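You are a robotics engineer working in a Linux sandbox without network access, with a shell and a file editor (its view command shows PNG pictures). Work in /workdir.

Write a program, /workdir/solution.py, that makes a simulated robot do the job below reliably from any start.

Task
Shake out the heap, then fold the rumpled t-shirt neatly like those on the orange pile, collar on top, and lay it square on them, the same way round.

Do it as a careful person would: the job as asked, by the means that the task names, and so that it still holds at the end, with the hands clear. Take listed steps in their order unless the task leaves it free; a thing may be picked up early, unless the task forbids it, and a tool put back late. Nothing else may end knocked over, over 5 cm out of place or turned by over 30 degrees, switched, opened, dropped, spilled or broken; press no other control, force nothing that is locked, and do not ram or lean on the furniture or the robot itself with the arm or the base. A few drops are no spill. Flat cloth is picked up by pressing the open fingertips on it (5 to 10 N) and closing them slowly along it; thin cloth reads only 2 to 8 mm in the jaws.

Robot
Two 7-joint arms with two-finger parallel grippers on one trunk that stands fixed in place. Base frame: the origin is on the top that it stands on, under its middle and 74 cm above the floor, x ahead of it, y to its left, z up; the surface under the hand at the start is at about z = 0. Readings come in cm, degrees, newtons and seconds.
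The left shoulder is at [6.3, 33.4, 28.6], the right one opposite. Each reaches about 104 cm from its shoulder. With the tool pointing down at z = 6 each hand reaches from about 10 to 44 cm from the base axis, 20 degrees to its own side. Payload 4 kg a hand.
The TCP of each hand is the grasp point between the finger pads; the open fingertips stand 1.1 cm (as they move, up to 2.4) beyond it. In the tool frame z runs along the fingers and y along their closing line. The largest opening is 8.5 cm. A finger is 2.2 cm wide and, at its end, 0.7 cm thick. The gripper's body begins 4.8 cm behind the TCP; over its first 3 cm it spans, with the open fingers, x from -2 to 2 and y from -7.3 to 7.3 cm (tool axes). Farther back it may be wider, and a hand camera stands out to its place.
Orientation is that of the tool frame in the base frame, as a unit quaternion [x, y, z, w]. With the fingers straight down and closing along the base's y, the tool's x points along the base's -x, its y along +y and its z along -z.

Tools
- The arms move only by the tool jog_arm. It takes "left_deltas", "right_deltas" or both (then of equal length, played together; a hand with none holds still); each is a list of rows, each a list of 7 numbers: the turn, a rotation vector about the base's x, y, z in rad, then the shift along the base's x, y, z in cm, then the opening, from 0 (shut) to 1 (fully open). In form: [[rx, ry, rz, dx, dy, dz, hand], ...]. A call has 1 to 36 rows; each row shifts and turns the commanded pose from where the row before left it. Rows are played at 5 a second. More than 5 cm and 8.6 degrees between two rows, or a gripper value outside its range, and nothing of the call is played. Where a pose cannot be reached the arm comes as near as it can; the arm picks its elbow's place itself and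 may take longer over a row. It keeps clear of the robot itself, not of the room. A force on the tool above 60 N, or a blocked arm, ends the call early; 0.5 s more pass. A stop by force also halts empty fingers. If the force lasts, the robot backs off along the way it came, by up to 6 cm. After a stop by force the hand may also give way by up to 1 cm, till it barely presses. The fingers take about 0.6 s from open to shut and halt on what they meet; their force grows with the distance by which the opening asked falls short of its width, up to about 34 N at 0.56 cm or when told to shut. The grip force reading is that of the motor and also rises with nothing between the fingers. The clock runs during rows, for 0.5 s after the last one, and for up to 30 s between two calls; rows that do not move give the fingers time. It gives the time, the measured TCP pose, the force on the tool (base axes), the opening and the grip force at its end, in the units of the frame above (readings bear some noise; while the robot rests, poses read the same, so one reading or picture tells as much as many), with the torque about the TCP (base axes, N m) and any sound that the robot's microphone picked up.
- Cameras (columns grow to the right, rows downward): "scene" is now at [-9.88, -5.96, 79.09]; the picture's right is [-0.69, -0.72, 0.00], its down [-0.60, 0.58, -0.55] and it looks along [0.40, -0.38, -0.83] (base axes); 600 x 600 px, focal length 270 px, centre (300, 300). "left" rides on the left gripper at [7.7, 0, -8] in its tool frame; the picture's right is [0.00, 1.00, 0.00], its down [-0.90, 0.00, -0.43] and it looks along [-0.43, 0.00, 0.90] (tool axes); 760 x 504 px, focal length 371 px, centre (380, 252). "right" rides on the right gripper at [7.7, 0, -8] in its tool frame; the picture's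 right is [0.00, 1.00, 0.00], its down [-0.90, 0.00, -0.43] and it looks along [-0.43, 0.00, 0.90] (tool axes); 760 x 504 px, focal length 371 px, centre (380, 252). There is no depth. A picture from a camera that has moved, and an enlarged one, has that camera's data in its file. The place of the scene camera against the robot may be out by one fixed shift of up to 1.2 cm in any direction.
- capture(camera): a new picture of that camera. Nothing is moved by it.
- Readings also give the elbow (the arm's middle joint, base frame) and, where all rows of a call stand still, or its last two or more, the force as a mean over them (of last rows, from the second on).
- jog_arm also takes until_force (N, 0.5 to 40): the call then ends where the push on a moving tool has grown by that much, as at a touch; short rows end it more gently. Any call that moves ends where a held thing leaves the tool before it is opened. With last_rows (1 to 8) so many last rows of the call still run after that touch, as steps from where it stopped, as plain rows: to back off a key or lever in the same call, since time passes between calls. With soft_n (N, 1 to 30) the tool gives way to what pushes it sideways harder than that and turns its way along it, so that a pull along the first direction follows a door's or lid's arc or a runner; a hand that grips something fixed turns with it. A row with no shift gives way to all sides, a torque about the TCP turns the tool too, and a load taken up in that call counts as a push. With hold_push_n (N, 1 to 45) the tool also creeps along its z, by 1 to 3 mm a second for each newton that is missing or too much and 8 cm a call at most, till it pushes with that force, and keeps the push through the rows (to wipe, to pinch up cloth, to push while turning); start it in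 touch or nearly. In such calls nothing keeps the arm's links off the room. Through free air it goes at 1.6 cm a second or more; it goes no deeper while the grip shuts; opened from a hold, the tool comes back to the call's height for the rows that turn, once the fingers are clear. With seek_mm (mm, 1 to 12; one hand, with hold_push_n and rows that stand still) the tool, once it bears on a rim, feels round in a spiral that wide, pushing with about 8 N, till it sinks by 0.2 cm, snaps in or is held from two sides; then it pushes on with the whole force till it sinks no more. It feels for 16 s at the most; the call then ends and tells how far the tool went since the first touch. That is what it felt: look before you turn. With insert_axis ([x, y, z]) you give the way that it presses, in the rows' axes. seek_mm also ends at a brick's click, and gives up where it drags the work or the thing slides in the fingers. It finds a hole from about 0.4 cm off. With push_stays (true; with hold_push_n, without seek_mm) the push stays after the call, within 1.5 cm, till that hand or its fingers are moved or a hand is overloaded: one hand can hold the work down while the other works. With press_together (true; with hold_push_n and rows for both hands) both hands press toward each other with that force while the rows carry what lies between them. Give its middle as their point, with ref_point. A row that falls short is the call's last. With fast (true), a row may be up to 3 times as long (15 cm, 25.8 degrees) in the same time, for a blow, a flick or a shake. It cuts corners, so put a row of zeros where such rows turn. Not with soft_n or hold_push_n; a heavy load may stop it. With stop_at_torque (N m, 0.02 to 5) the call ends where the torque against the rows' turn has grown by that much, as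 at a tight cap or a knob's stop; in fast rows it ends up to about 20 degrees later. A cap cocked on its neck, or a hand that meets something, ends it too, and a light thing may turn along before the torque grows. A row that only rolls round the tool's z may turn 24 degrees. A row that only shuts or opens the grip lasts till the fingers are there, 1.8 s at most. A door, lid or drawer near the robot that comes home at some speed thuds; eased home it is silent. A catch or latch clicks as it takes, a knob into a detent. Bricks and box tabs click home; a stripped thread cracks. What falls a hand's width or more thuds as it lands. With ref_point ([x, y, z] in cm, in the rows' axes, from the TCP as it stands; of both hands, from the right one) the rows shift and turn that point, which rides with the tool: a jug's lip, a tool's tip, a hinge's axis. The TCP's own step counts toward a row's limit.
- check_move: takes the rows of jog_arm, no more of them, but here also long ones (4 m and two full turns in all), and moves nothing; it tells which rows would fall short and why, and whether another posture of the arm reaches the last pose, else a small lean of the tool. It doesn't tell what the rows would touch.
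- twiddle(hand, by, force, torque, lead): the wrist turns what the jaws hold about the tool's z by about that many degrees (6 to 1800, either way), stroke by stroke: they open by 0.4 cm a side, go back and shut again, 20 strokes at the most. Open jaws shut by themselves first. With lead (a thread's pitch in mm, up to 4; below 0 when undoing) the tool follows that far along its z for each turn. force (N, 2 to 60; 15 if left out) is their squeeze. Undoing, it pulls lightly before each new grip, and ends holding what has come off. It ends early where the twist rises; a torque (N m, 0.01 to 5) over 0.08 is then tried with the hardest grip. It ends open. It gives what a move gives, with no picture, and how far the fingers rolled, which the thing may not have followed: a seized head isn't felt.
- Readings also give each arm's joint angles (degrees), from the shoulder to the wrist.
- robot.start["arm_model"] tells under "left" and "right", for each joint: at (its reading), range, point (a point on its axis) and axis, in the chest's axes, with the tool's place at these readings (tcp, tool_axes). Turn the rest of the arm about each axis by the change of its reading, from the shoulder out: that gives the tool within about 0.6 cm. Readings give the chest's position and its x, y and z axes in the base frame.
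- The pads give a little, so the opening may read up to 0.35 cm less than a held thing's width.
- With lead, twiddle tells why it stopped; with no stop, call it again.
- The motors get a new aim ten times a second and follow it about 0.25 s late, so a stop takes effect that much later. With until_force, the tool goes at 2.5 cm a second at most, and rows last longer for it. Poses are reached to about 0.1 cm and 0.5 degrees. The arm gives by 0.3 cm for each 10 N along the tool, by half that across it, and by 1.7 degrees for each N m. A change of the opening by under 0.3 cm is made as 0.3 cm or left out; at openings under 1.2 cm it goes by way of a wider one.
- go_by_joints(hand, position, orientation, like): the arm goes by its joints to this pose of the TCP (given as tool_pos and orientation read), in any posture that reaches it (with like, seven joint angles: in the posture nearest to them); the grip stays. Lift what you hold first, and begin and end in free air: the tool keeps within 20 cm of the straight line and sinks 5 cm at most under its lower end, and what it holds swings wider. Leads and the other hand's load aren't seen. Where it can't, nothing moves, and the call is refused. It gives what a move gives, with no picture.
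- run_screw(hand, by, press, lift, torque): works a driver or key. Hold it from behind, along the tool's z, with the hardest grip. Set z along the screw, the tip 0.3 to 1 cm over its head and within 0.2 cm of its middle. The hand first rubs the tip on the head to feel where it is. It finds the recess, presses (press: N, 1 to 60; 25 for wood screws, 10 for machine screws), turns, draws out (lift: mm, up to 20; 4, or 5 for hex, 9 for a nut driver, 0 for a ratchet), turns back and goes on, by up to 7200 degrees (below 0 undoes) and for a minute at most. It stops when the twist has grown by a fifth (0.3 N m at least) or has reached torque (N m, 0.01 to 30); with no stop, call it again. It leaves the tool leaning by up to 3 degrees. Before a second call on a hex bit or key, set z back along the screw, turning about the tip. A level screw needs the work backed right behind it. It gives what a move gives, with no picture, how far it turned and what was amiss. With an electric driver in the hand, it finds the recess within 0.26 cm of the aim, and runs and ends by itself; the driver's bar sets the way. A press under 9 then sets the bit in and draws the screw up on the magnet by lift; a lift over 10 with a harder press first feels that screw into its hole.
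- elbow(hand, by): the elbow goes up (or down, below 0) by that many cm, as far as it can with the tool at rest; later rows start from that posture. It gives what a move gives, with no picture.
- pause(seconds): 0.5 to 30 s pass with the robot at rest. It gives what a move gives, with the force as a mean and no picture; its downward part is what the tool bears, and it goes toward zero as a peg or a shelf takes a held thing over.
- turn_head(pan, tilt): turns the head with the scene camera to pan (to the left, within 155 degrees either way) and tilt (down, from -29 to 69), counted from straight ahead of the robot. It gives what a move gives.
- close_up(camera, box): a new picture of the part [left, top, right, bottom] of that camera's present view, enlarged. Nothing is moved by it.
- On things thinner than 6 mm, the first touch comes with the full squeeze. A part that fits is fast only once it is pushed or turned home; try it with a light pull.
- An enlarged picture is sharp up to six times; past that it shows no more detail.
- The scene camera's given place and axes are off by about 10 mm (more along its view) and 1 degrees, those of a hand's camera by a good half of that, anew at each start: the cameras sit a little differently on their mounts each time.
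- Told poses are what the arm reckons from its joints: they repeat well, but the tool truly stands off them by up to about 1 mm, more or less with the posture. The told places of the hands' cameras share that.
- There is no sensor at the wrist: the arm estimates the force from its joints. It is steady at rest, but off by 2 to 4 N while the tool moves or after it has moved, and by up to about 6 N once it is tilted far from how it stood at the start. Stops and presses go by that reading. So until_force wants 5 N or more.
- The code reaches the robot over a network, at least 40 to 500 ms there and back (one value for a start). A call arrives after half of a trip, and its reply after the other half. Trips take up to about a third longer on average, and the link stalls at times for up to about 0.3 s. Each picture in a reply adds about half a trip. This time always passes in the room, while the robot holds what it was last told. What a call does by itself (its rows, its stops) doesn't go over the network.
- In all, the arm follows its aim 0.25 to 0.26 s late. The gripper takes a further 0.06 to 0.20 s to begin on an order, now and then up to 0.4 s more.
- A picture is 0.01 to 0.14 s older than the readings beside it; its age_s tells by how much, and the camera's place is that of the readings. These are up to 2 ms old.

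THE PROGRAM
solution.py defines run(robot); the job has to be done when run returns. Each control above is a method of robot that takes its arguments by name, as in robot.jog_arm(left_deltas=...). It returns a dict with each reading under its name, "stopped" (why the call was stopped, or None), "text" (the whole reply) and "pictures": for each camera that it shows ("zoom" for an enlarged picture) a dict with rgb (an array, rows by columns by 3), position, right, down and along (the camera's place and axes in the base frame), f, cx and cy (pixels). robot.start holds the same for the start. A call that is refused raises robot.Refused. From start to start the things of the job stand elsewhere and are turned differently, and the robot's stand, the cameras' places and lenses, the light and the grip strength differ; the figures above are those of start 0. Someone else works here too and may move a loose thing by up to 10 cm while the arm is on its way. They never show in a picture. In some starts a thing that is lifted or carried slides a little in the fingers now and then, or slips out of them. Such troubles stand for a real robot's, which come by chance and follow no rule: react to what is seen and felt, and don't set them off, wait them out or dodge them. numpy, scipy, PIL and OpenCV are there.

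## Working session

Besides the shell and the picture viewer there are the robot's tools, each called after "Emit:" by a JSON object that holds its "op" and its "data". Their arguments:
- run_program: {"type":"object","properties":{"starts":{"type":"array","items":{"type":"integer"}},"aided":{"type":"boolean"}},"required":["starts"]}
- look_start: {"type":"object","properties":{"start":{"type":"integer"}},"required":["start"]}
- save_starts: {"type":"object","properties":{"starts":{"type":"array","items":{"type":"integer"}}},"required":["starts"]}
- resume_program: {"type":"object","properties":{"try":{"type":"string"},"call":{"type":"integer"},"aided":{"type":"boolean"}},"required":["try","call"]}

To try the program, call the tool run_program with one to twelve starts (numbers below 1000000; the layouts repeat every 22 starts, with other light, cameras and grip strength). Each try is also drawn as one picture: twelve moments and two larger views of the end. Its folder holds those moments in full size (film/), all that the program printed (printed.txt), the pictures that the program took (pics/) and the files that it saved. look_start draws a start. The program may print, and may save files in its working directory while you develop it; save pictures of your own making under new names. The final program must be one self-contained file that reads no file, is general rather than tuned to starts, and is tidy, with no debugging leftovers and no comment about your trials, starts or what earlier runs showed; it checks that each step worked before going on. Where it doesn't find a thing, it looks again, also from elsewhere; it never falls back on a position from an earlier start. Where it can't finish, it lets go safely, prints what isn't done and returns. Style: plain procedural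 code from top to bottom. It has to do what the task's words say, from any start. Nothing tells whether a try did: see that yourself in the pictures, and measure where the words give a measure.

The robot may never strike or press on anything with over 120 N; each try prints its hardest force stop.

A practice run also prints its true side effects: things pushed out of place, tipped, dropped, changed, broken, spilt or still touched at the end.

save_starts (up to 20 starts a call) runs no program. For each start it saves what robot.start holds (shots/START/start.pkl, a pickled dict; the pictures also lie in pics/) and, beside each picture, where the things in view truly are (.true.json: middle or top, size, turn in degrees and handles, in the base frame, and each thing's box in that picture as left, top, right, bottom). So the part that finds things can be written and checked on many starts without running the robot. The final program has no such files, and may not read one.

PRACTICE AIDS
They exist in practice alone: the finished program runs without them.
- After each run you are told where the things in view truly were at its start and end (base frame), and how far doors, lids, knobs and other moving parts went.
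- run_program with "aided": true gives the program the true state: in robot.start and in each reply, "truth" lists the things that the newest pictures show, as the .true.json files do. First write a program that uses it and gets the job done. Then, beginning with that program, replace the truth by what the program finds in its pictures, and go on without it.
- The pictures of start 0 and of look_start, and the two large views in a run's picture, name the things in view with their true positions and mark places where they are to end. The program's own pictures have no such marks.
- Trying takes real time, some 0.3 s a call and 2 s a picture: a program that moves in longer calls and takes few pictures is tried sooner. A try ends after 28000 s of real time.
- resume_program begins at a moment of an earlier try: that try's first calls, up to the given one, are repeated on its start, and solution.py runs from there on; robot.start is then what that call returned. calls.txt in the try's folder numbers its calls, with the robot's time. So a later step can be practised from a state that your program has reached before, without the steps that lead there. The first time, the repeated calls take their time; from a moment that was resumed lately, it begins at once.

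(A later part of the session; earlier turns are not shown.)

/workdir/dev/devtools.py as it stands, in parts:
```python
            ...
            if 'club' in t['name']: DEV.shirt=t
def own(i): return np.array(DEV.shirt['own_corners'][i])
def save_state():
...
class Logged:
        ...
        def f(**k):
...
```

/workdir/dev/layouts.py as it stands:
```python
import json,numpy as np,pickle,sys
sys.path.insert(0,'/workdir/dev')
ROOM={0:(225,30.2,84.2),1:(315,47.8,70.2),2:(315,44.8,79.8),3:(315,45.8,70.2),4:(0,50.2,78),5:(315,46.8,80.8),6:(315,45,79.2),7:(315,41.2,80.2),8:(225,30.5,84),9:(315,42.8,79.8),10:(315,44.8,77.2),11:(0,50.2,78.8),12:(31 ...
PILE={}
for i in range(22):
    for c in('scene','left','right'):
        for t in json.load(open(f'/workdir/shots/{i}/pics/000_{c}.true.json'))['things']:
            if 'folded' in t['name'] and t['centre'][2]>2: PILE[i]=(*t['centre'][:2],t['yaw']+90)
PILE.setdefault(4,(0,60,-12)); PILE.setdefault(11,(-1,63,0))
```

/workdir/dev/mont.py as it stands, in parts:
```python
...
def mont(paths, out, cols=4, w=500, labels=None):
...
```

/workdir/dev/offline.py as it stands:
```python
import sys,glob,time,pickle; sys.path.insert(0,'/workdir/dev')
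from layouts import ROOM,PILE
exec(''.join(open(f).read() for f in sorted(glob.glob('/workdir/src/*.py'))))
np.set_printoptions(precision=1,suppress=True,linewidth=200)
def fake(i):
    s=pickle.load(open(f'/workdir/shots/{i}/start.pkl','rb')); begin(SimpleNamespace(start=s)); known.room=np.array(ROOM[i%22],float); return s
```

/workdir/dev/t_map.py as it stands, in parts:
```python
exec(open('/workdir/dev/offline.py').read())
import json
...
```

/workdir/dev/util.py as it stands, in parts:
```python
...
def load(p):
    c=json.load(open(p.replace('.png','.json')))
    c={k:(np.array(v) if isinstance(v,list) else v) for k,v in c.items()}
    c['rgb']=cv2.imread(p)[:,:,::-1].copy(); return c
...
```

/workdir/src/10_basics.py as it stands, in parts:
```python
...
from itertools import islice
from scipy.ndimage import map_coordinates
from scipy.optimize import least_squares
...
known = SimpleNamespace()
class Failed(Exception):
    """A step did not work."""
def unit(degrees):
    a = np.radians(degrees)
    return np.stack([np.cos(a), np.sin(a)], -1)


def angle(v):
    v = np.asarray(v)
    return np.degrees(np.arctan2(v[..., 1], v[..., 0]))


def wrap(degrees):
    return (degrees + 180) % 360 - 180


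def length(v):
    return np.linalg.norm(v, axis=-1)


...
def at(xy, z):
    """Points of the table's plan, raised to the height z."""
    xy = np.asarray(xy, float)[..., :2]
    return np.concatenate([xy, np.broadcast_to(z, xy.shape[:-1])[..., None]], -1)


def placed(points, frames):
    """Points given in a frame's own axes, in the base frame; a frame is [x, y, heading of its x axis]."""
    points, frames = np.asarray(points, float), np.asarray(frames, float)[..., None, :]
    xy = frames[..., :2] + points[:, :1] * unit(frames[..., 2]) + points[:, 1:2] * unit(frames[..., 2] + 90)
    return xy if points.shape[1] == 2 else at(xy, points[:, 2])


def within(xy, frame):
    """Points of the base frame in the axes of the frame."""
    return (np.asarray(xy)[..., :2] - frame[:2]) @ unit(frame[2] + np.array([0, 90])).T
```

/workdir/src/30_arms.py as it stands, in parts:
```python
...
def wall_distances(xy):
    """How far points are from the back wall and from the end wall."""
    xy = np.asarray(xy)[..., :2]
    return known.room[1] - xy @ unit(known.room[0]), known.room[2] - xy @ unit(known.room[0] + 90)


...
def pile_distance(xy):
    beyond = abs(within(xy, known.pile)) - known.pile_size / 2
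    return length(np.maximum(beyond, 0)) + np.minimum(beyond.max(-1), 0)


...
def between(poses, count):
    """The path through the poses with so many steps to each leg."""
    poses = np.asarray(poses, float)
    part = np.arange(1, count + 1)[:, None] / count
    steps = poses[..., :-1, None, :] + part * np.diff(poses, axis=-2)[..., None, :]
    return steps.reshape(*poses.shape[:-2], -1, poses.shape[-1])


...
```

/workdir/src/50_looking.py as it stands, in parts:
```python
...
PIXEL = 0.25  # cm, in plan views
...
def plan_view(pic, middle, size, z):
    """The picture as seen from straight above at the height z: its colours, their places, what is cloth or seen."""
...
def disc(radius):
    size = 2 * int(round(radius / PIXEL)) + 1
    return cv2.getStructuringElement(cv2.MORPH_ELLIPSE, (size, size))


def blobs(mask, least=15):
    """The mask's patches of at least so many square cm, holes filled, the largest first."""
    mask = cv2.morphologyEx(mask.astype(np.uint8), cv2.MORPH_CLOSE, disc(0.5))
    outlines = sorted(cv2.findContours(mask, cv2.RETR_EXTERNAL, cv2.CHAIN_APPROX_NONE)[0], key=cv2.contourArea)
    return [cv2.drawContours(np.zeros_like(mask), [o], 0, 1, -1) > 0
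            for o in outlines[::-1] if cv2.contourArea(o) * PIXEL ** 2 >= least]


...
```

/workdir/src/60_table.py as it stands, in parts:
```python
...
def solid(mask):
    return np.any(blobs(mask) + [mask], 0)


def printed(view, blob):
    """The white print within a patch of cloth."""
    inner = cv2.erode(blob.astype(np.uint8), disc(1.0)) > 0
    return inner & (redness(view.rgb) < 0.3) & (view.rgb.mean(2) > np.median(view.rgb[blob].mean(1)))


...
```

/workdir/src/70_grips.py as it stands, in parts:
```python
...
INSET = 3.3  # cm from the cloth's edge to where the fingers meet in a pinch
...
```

```bash
cd /workdir; cat > dev/raw.py <<'EOF'
import sys,pickle,cv2,numpy as np
sys.path.insert(0,'/workdir/dev'); from mont import mont
ims=[pickle.load(open(f,'rb'))[0]['rgb'][...,::-1].copy() for f in sys.argv[4:]]
mont(ims,sys.argv[1],int(sys.argv[2]),int(sys.argv[3]),[f.split('start')[-1].replace('/view_',' ')[:-4] for f in sys.argv[4:]])
EOF
cat dev/mont.py; python3 dev/raw.py view/a.png 2 800 runs/011_start0/view_059_z.pkl runs/011_start0/view_071_strip.pkl
```

```text
import sys, numpy as np, cv2
def mont(paths, out, cols=4, w=500, labels=None):
    ims=[]
    for i,p in enumerate(paths):
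        im=cv2.imread(p) if isinstance(p,str) else p
        h=int(im.shape[0]*w/im.shape[1]); im=cv2.resize(im,(w,h),interpolation=cv2.INTER_AREA)
        lab=labels[i] if labels else (p.split('/')[-1] if isinstance(p,str) else str(i))
        cv2.putText(im,str(lab),(4,16),0,0.55,(0,255,255),1,cv2.LINE_AA); ims.append(im)
    H=max(i.shape[0] for i in ims)
    ims=[np.pad(i,((0,H-i.shape[0]),(0,0),(0,0))) for i in ims]
    while len(ims)%cols: ims.append(np.zeros_like(ims[0]))
    cv2.imwrite(out,np.vstack([np.hstack(ims[i:i+cols]) for i in range(0,len(ims),cols)]))
if __name__=='__main__':
    mont(sys.argv[4:],sys.argv[1],int(sys.argv[2]),int(sys.argv[3]))
```

View /workdir/view/a.png

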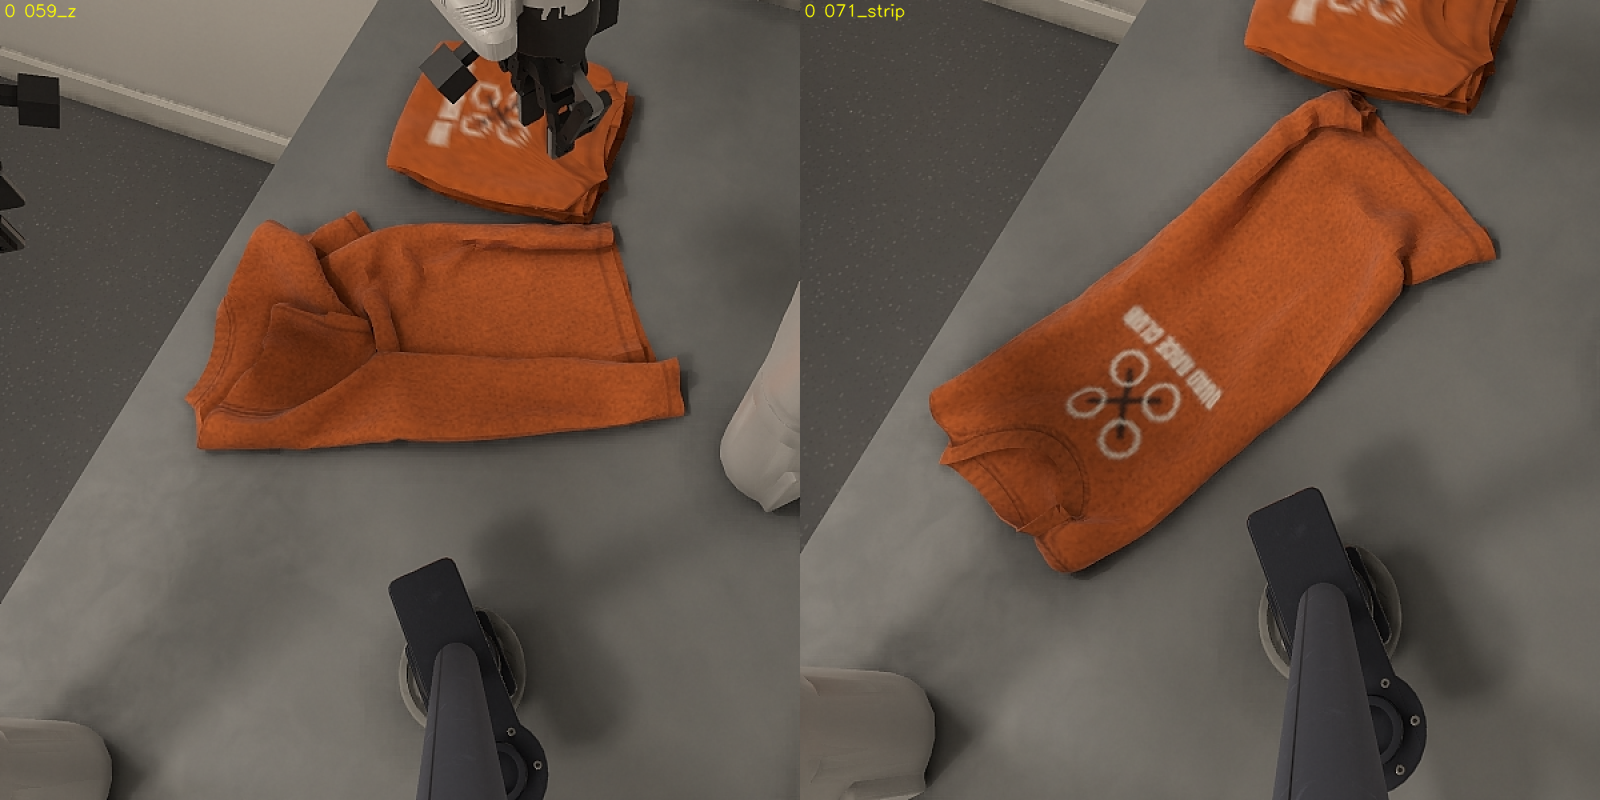

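```bash
cd /workdir; cat > src/75_shirt.py <<'EOF'
# ---------------------------------------------------------------- the shirt's shape
# In the shirt's own frame the hem lies along x and the collar toward y.

HALF_OUTLINE = np.array([[17.7, 0], [17.6, 29.6], [21, 27.6], [27, 36.3], [17.3, 43.8], [6, 47.2], [0, 45.8]])
OUTLINE = np.vstack([HALF_OUTLINE, HALF_OUTLINE[-2::-1] * [-1, 1]])
SIDE_CORNERS = HALF_OUTLINE[[0, 3]]  # the hem's corner and the sleeve's tip
SIDE_GRIPS = SIDE_CORNERS + [[-INSET, 1.8], [-INSET, 0]]


def signed_distance(mask):
    """How far (cm) each pixel lies outside the mask; below 0 inside."""
    return PIXEL * (distance_transform_edt(~mask) - distance_transform_edt(mask))


SHAPE = signed_distance(cv2.fillPoly(np.zeros((320, 320), np.uint8),
                                     [np.round((OUTLINE + [40, 16]) / PIXEL).astype(np.int32)], 1) > 0)


def off_shirt(points):
    """How far points of the shirt's frame lie outside its outline."""
    return map_coordinates(SHAPE, np.moveaxis((points + [40, 16]) / PIXEL, -1, 0)[::-1], order=1, mode="nearest")


def read(view, image, xy):
    """The values of an image of the plan view's size at the points."""
    return map_coordinates(image.astype(float), np.moveaxis((xy - view.xy[0, 0]) / PIXEL, -1, 0)[::-1], order=1, mode="nearest")


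def shirt_view(view):
    """The plan view with the pile taken out of it, and with the shirt's patch and the seen part of its rim."""
    eye = view.pic["position"]
    on_top = eye[:2] + (view.xy - eye[:2]) * (eye[2] - known.pile_top) / (eye[2] - view.z)
    view.seen &= np.minimum(pile_distance(view.xy), pile_distance(on_top)) > 1.2
    cloth = view.cloth & view.seen & (np.minimum(*wall_distances(view.xy)) > -8)
    found = blobs(cv2.morphologyEx(cloth.astype(np.uint8), cv2.MORPH_CLOSE, disc(0.8)), 60)
    if not found:
        raise Failed("the shirt was not seen")
    view.shirt = found[0]
    view.bare = view.seen & ~view.shirt
    view.rim = view.xy[view.shirt & (signed_distance(view.bare) < 1.5 * PIXEL)]
    return view


def beyond_fold(points, fold):
    """How far points lie beyond a fold, which is [heading, distance from the shirt's middle]."""
    return (points - [0, 25]) @ unit(fold[0]) - fold[1]


def folded_over(points, fold):
    return points - 2 * np.maximum(beyond_fold(points, fold), 0)[..., None] * unit(fold[0])


def off_layers(points, fold):
    """How far points lie outside each of the two layers of the folded shirt."""
    beyond = beyond_fold(points, fold)
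    return np.maximum([off_shirt(points), off_shirt(points - 2 * beyond[..., None] * unit(fold[0]))], beyond)


def radii(points, middle):
    """How far the points reach from the middle in each of 72 directions."""
    out = np.zeros(72)
    np.maximum.at(out, np.round(angle(points - middle) / 5).astype(int) % 72, length(points - middle))
    return out


def fit_sheet(view):
    """(misfit in cm, frame, fold) of the once folded shirt that matches the patch best."""
    grid = np.stack(np.meshgrid(np.arange(-40, 40, 1.0), np.arange(-15, 65, 1.0)), -1).reshape(-1, 2)
    edge = between(np.vstack([OUTLINE, OUTLINE[:1]]), 6)
    middle = view.xy[view.shirt].mean(0)
    turned = np.array([np.roll(radii(view.xy[view.shirt], middle), -k) for k in range(72)])
    guesses = []
    for fold in [(heading, distance) for heading in range(-90, 91, 10) for distance in range(0, 22, 3)]:
        body = grid[off_layers(grid, fold).min(0) < 0]
        errors = abs(turned - radii(body, body.mean(0))).mean(1)
        frame = np.array([*middle, 5.0 * errors.argmin()])
        guesses.append((errors.min(), *placed(-body.mean(0, keepdims=True), frame)[0], frame[2], *fold))
    to_bare, rim = signed_distance(view.bare), view.rim[::4]
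    to_cloth = signed_distance(view.shirt)

    def misfit(x):
        model = placed(folded_over(edge, x[3:]), x[:3])
        uncovered = np.clip(read(view, to_cloth, model), 0, np.maximum(2 - 4 * read(view, to_bare, model), 0))
        off = np.r_[off_layers(within(rim, x[:3]), x[3:]).min(0) / len(rim) ** 0.5, uncovered / len(edge) ** 0.5]
        return off

    fits = [least_squares(misfit, guess[1:], loss="soft_l1", f_scale=0.1, x_scale=[1, 1, 2, 3, 1], diff_step=None, max_nfev=20)
            for guess in sorted(guesses)[:14]]
    return sorted([(length(fit.fun), fit.x[:3], fit.x[3:]) for fit in fits],key=lambda f:f[0])
EOF
sed -i 's/from scipy.ndimage import map_coordinates/from scipy.ndimage import distance_transform_edt, map_coordinates/' src/10_basics.py
cat > dev/t_sheet.py <<'EOF'
exec(open('/workdir/dev/offline.py').read())
from mont import mont
def load(f):
    pic,mid,size,z,shirt,k=pickle.load(open(f,'rb')); vars(known).update(k); return plan_view(pic,mid,size,z),shirt
def show(v,shirt,lines=(),pts=()):
    im=cv2.resize(v.rgb,None,fx=2,fy=2); px=lambda p:np.round((np.asarray(p)[...,:2]-v.xy[0,0])/PIXEL*2).astype(np.int32)
    im[cv2.resize((~v.seen).astype(np.uint8),None,fx=2,fy=2)>0]//=2
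    for l,c in lines: cv2.polylines(im,[px(l)],True,c,2)
    for p,c in pts: cv2.circle(im,tuple(px(p).tolist()),6,c,-1)
    lab=[('0123N'[i],px(c)) for i,c in enumerate(shirt['own_corners']+[shirt['neck']])] if shirt else []
    for t,p in lab: cv2.circle(im,tuple(p.tolist()),4,(0,0,255),-1)
    im=np.ascontiguousarray(np.rot90(im[::-1],1)); n=len(im)
    for t,(u,w) in lab: cv2.putText(im,t,(int(n-1-w),int(n-1-u)),0,0.8,(0,255,255),2)
    return im[...,::-1].copy()
if __name__=='__main__':
    ims=[];labs=[]
    for f in sys.argv[2:]:
        v,shirt=load(f); v=shirt_view(v); t=time.time(); fits=fit_sheet(v); e,frame,fold=fits[0]
        edge=between(np.vstack([OUTLINE,OUTLINE[:1]]),10); name=f.split('start')[-1].replace('/view_',' ')[:-11]
        print(name,round(time.time()-t,1),'area',int(v.shirt.sum()*PIXEL**2),[(round(e,2),int(wrap(fo[0])),int(fo[1])) for e,_,fo in fits[:14:3]])
        ims.append(show(v,shirt,[(placed(folded_over(edge,fold),frame),(0,255,0))])); labs.append(f'{name} {e:.2f}')
    mont(ims,sys.argv[1],6,330,labs)
EOF
cd dev; python3 t_sheet.py ../view/a.png ../runs/011_start*/view_*spread.pkl | sed 's/np.float64//g'
```

```text
Traceback (most recent call last):
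  File "/workdir/dev/t_sheet.py", line 1, in <module>
    exec(open('/workdir/dev/offline.py').read())
    ~~~~^^^^^^^^^^^^^^^^^^^^^^^^^^^^^^^^^^^^^^^^
  File "<string>", line 3, in <module>
  File "<string>", line 1228, in <module>
NameError: name 'SIDE_FOLD' is not defined
```

View /workdir/view/a.png

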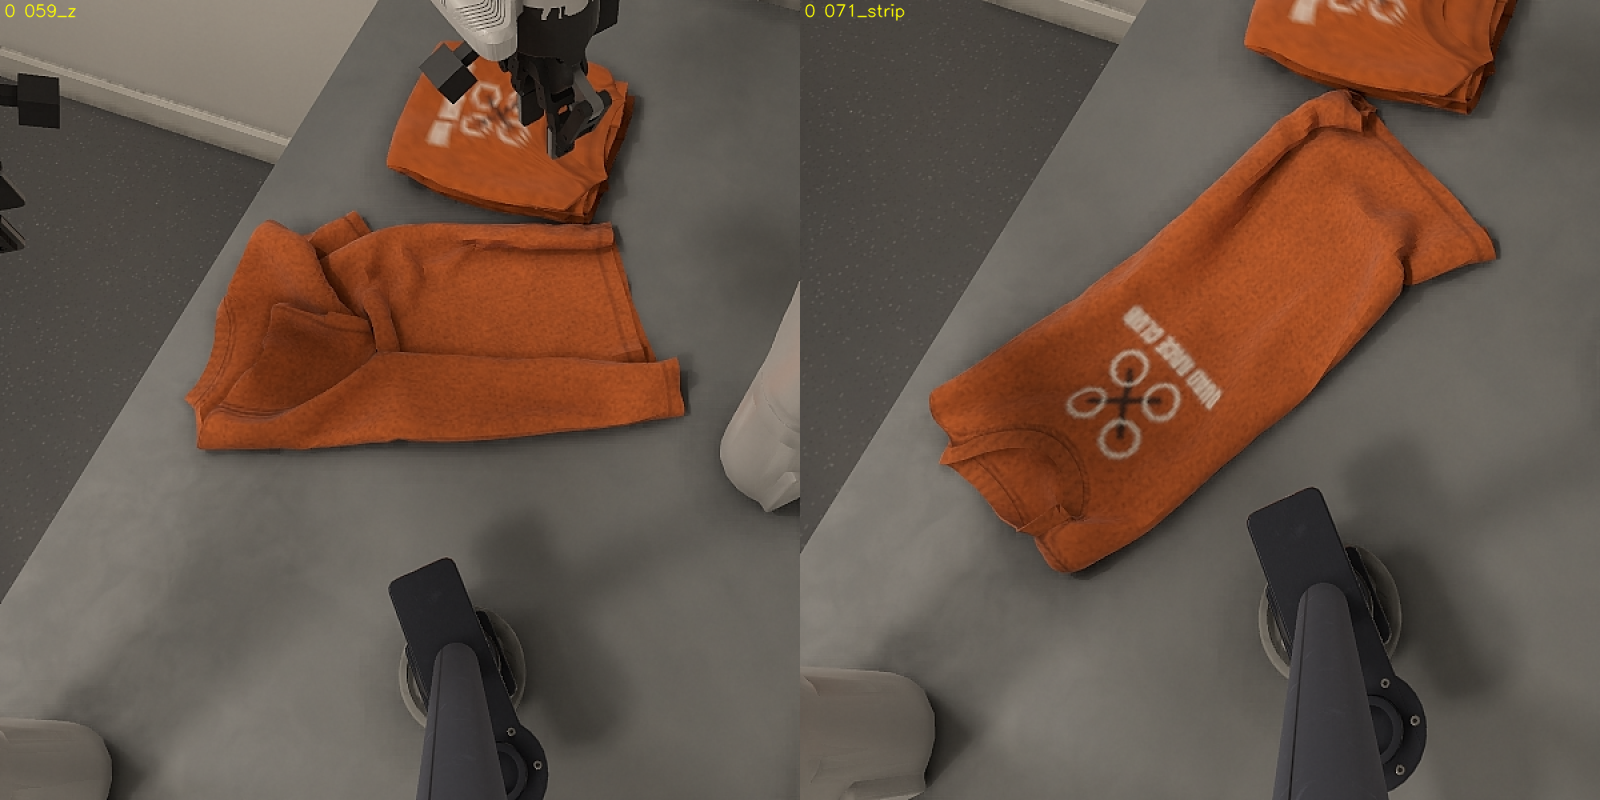

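```bash
cd /workdir; mv src/85_folding.py dev/old_85_folding.py; sed -i 's/for heading in range(-90, 91, 10) for distance in range(0, 22, 3)/for heading in range(0, 360, 10) for distance in range(0, 22, 3)/' src/75_shirt.py; cd dev; python3 t_sheet.py ../view/b.png ../runs/011_start*/view_*spread.pkl 2>&1 | sed 's/np.float64//g'
```

```text
0 046 1.3 area 1257 [((0.81), -132, 7), ((0.81), -132, 7), ((0.81), -132, 7), ((0.81), -132, 7), ((2.01), 81, 5)]
1 050 1.0 area 911 [((2.17), 175, -1), ((2.17), -175, 1), ((2.17), -175, 1), ((3.08), -41, 0), ((3.09), 41, 0)]
13 048 1.6 area 1265 [((0.55), 15, 7), ((0.55), 15, 7), ((0.57), 14, 7), ((1.35), 172, 6), ((1.42), 169, 6)]
Traceback (most recent call last):
  File "/workdir/dev/t_sheet.py", line 18, in <module>
    v,shirt=load(f); v=shirt_view(v); t=time.time(); fits=fit_sheet(v); e,frame,fold=fits[0]
                       ~~~~~~~~~~^^^
  File "<string>", line 1012, in shirt_view
Failed: the shirt was not seen
```

View /workdir/view/b.png

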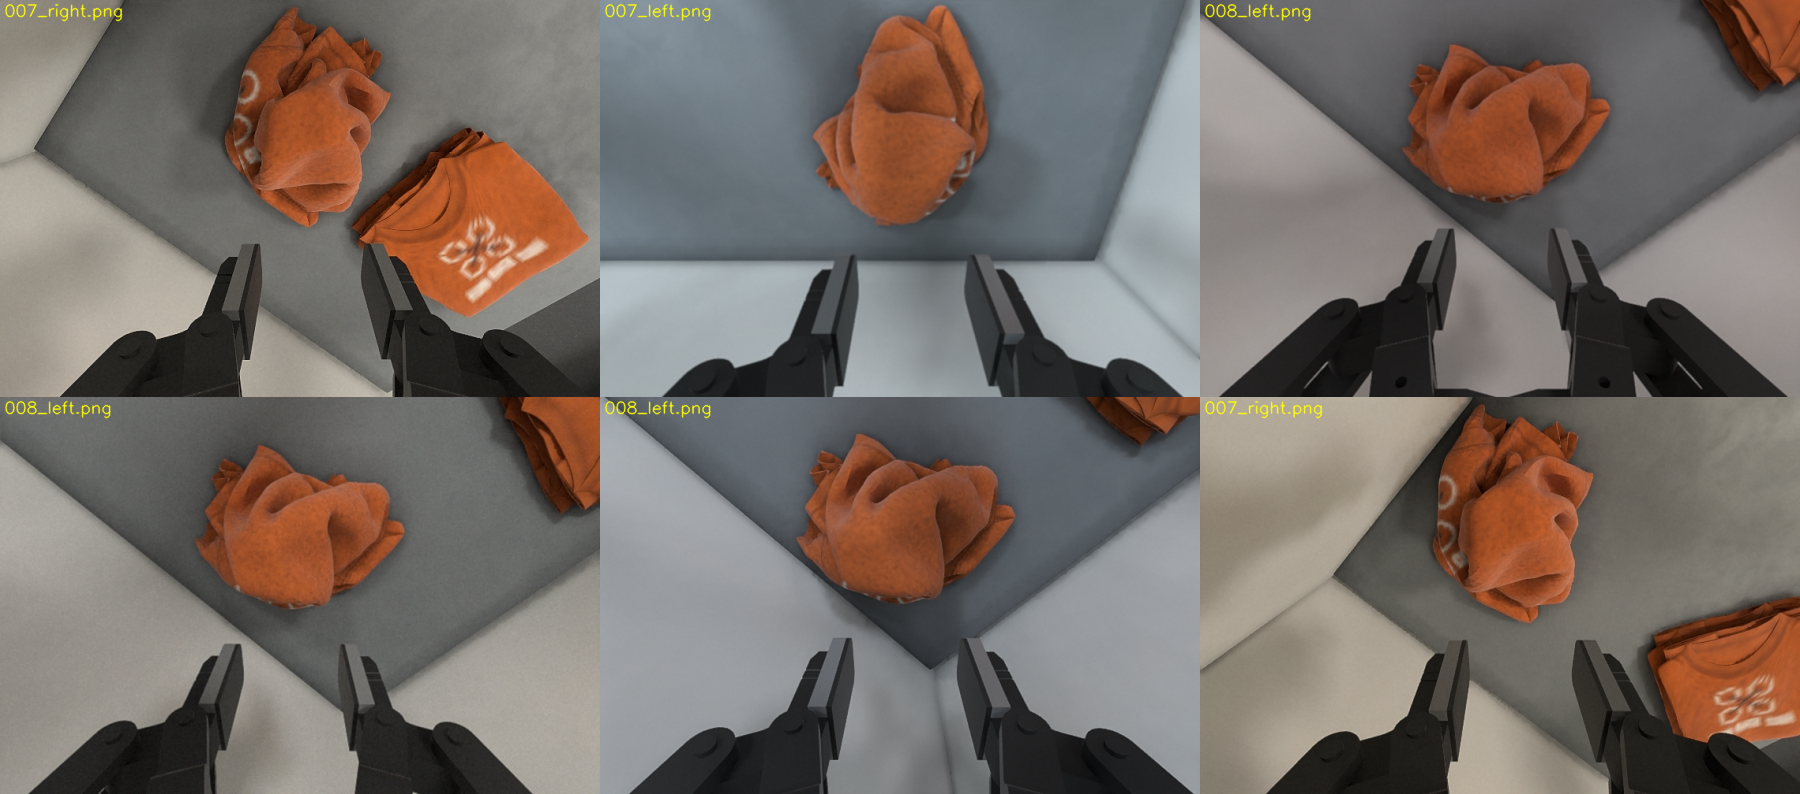

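```bash
cd /workdir/dev; python3 - <<'EOF'
s=open('t_sheet.py').read()
s=s.replace("v,shirt=load(f); v=shirt_view(v); t=","v,shirt=load(f)\n        try: v=shirt_view(v)\n        except Failed: continue\n        t=")
open('t_sheet.py','w').write(s)
EOF
rm -f ../view/*.png; python3 t_sheet.py ../view/b.png ../runs/011_start*/view_*spread.pkl 2>&1 | sed 's/np.float64//g' | cut -c1-100
```

```text
0 046 1.1 area 1257 [((0.81), -132, 7), ((0.81), -132, 7), ((0.81), -132, 7), ((0.81), -132, 7), ((2
1 050 1.0 area 911 [((2.17), 175, -1), ((2.17), -175, 1), ((2.17), -175, 1), ((3.08), -41, 0), ((3.0
13 048 0.8 area 1265 [((0.55), 15, 7), ((0.55), 15, 7), ((0.57), 14, 7), ((1.35), 172, 6), ((1.42), 
17 059 1.1 area 439 [((3.57), 159, 1), ((3.88), 0, 0), ((4.25), 179, 0), ((4.44), -102, 2), ((6.14),
17 087 0.8 area 263 [((2.74), 25, 1), ((3.39), -176, 0), ((4.2), -45, 4), ((5.18), -83, -36), ((6.62
2 050 0.9 area 1102 [((1.27), -11, 1), ((1.39), 152, 3), ((1.4), 152, 3), ((1.47), -3, 2), ((2.11), 
2 071 1.0 area 1089 [((1.0), -131, 5), ((1.0), -131, 5), ((1.0), -131, 5), ((1.7), -147, 2), ((1.89)
2 093 1.0 area 1178 [((1.04), 90, 8), ((1.04), 90, 8), ((1.04), 90, 8), ((2.74), -60, 9), ((3.28), -
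20 049 0.9 area 917 [((0.66), -2, 0), ((0.66), -2, 0), ((0.66), -2, 1), ((2.11), 139, 1), ((2.11), 1
20 072 0.8 area 1202 [((0.57), -131, 7), ((0.57), -131, 7), ((0.57), -131, 7), ((0.57), -132, 7), ((
3 048 0.8 area 1318 [((0.68), 163, 8), ((0.68), 163, 8), ((0.68), 163, 8), ((0.68), 163, 7), ((1.64)
4 051 0.9 area 993 [((1.52), -136, 4), ((1.53), -136, 4), ((1.57), -134, 4), ((2.15), -34, 2), ((2.5
4 073 1.0 area 1289 [((0.98), 83, 10), ((0.98), 83, 10), ((0.98), 83, 10), ((2.6), 117, 6), ((2.6), 
4 093 0.8 area 708 [((2.68), -52, 2), ((3.14), -90, 1), ((3.32), -92, 1), ((3.56), -110, 0), ((3.91)
5 049 0.8 area 198 [((0.98), 161, 0), ((1.82), 114, 4), ((1.99), -170, -6), ((2.29), 167, 0), ((2.83
5 071 0.9 area 847 [((1.99), -135, 0), ((2.02), -137, 0), ((2.38), 42, -1), ((2.39), 43, -1), ((2.45
6 048 0.9 area 1019 [((1.65), -161, 3), ((1.69), -160, 3), ((1.93), 48, 2), ((1.93), 49, 2), ((1.93)
6 071 0.8 area 1163 [((0.68), -131, 5), ((0.68), -131, 5), ((0.68), -131, 5), ((0.68), -132, 5), ((1
7 050 0.9 area 986 [((2.21), 175, 2), ((2.22), 176, 2), ((2.48), 7, 2), ((2.52), 7, 2), ((3.2), -84,
8 045 1.1 area 1290 [((0.56), 90, 9), ((0.56), 90, 9), ((0.56), 90, 9), ((0.56), 90, 9), ((3.49), -8
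8 067 0.9 area 990 [((1.28), -49, 3), ((1.28), -49, 3), ((1.88), -33, 1), ((1.89), -31, 1), ((2.36),
8 092 0.9 area 902 [((1.71), -138, 0), ((1.72), -137, 0), ((2.03), -56, 0), ((2.06), -60, 0), ((2.25
```

View /workdir/view/b.png

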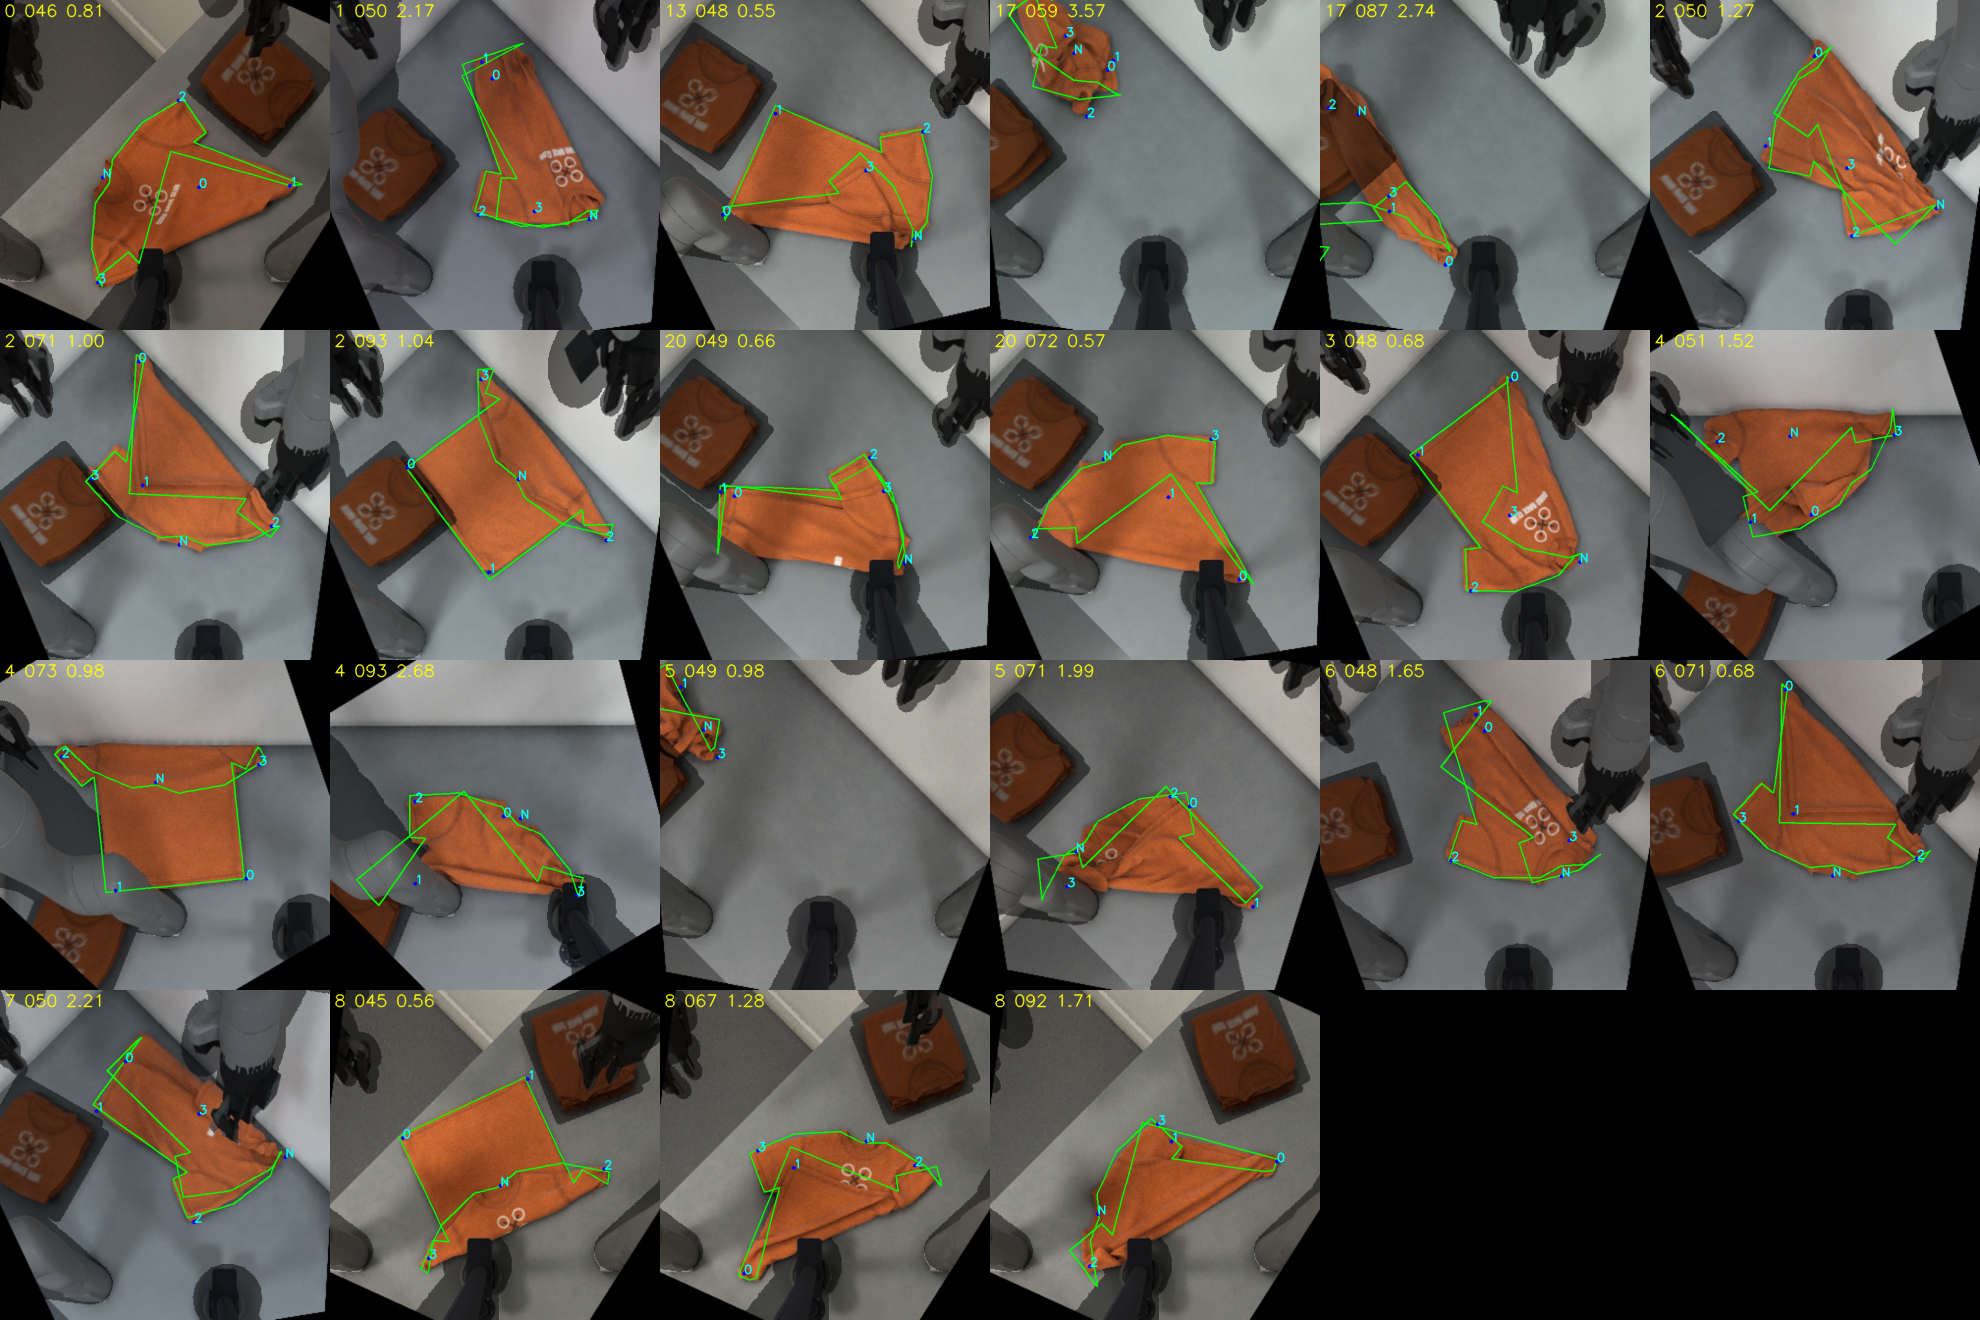

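```bash
cd /workdir/dev; cat > t_agree.py <<'EOF'
__name__='x'; exec(open('/workdir/dev/t_sheet.py').read())
from layouts import PILE
ims=[];labs=[]
for d in sorted(glob.glob('/workdir/runs/011_start*')):
    i=int(d.split('start')[-1]); out=[]
    for n in('pile','pilescene'):
        f=glob.glob(d+f'/view_*_{n}.pkl')[0]; pic,mid,size,z,shirt,k=pickle.load(open(f,'rb')); vars(known).update(k)
        v=plan_view(pic,known.pile[:2],40,4.1); b=solid(v.cloth&(pile_distance(v.xy)<2)); w=printed(v,b)&(abs(within(v.xy,known.pile))<8.5).all(-1)|printed(v,b)
        out.append(v.xy[w].mean(0)); 
        if i in(0,1,4,13,20,7): ims.append(show(v,None,[(placed(np.array([[1,1],[1,-1],[-1,-1],[-1,1]])*known.pile_size/2,known.pile),(0,255,0))],[(out[-1],(255,0,0)),(np.array(PILE[i][:2]),(0,0,255))])); labs.append(f'{i} {n}')
    print(i,'top',round(known.pile_top,1),known.pile,known.pile_size,'truth off',within(np.array(PILE[i][:2]),known.pile),round(wrap(2*(PILE[i][2]-known.pile[2]))/2),'print hand',within(out[0],known.pile),'scene-hand',out[1]-out[0])
mont(ims,'/workdir/view/a.png',6,320,labs)
EOF
python3 t_agree.py; grep -h "^pile" ../runs/011_start*/log.txt | cut -c1-90
```

```text
0 top 4.4 [ 49.8 -25.9 229.4] [24.4 21.5] truth off [-0.1 -0.2] 3 print hand [-4.3  0.4] scene-hand [0.1 0.4]
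1 top 4.2 [ 33.   38.9 316. ] [24.4 21.5] truth off [-0.1 -0.3] 3 print hand [-4.   0.1] scene-hand [-0.2  0.1]
13 top 3.8 [ 42.3  43.2 326.3] [24.4 21.5] truth off [-0.1 -0. ] 2 print hand [-4.1  0.4] scene-hand [-0.3  0.3]
17 top 4.2 [ 31.7  39.8 311.2] [24.4 21.5] truth off [-0.  -0.1] 1 print hand [-4.3  0.3] scene-hand [ 0.2 -0.3]
2 top 3.2 [ 37.2  38.  308.7] [24.4 21.5] truth off [-0.2 -0. ] 1 print hand [-4.   0.4] scene-hand [-0.3 -0.5]
20 top 4.2 [ 40.2  44.4 321.3] [24.4 21.5] truth off [0.1 0. ] 2 print hand [-4.2  0.4] scene-hand [0.6 0. ]
3 top 3.8 [ 34.6  40.7 318.4] [24.4 21.5] truth off [-0.4 -0.2] 2 print hand [-4.5  0.2] scene-hand [0.1 0.5]
4 top 4.4 [ -0.2  54.9 338.2] [24.4 21.5] truth off [-1.7  4.8] 10 print hand [-3.8  0.3] scene-hand [-0.5  0.8]
5 top 4.0 [ 39.6  48.1 315. ] [24.4 21.5] truth off [-0.5 -0.2] 1 print hand [-4.1  0.5] scene-hand [0.  0.2]
6 top 4.4 [ 38.5  43.2 288.4] [24.4 21.5] truth off [-0.4 -0.2] 3 print hand [-4.1  0.2] scene-hand [0.2 1.2]
7 top 4.6 [ 39.   45.7 330.3] [24.4 21.5] truth off [-0.2  0.2] 1 print hand [-3.9  0.4] scene-hand [-0.1  0.3]
8 top 4.0 [ 54.8 -24.9 201.8] [24.4 21.5] truth off [-0.   0.1] 2 print hand [-4.6  0.4] scene-hand [0.1 0.1]
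pile [ 49.8 -25.9 229.4] [22.9 20.9] 4.400000000000001 heap [ 35.9 -47.7]
pile [ 33.   38.9 316. ] [22.5 20.8] 4.200000000000001 heap [52.2  8.4]
pile [ 42.3  43.2 326.3] [23.  20.8] 3.800000000000001 heap [65.3 22.7]
pile [ 31.7  39.8 311.2] [23.2 21. ] 4.200000000000001 heap [53.3 12.6]
pile [ 37.2  38.  308.7] [23.  20.8] 3.200000000000001 heap [57.6 14.7]
pile [ 40.2  44.4 321.3] [22.9 20.7] 4.200000000000001 heap [63.8 25.7]
pile [ 34.6  40.7 318.4] [23.5 21.3] 3.800000000000001 heap [53.3  9.5]
pile [ -0.2  54.9 338.2] [22.8 20.6] 4.400000000000001 heap [31.2 46.9]
pile [ 39.6  48.1 315. ] [22.5 20.2] 4.000000000000001 heap [57.1 15.3]
pile [ 38.5  43.2 288.4] [22.9 20.7] 4.400000000000001 heap [55.  16.3]
pile [ 39.   45.7 330.3] [22.6 20.2] 4.600000000000001 heap [62.9 22.9]
pile [ 54.8 -24.9 201.8] [23.  20.9] 4.000000000000001 heap [ 32.1 -58.2]
```

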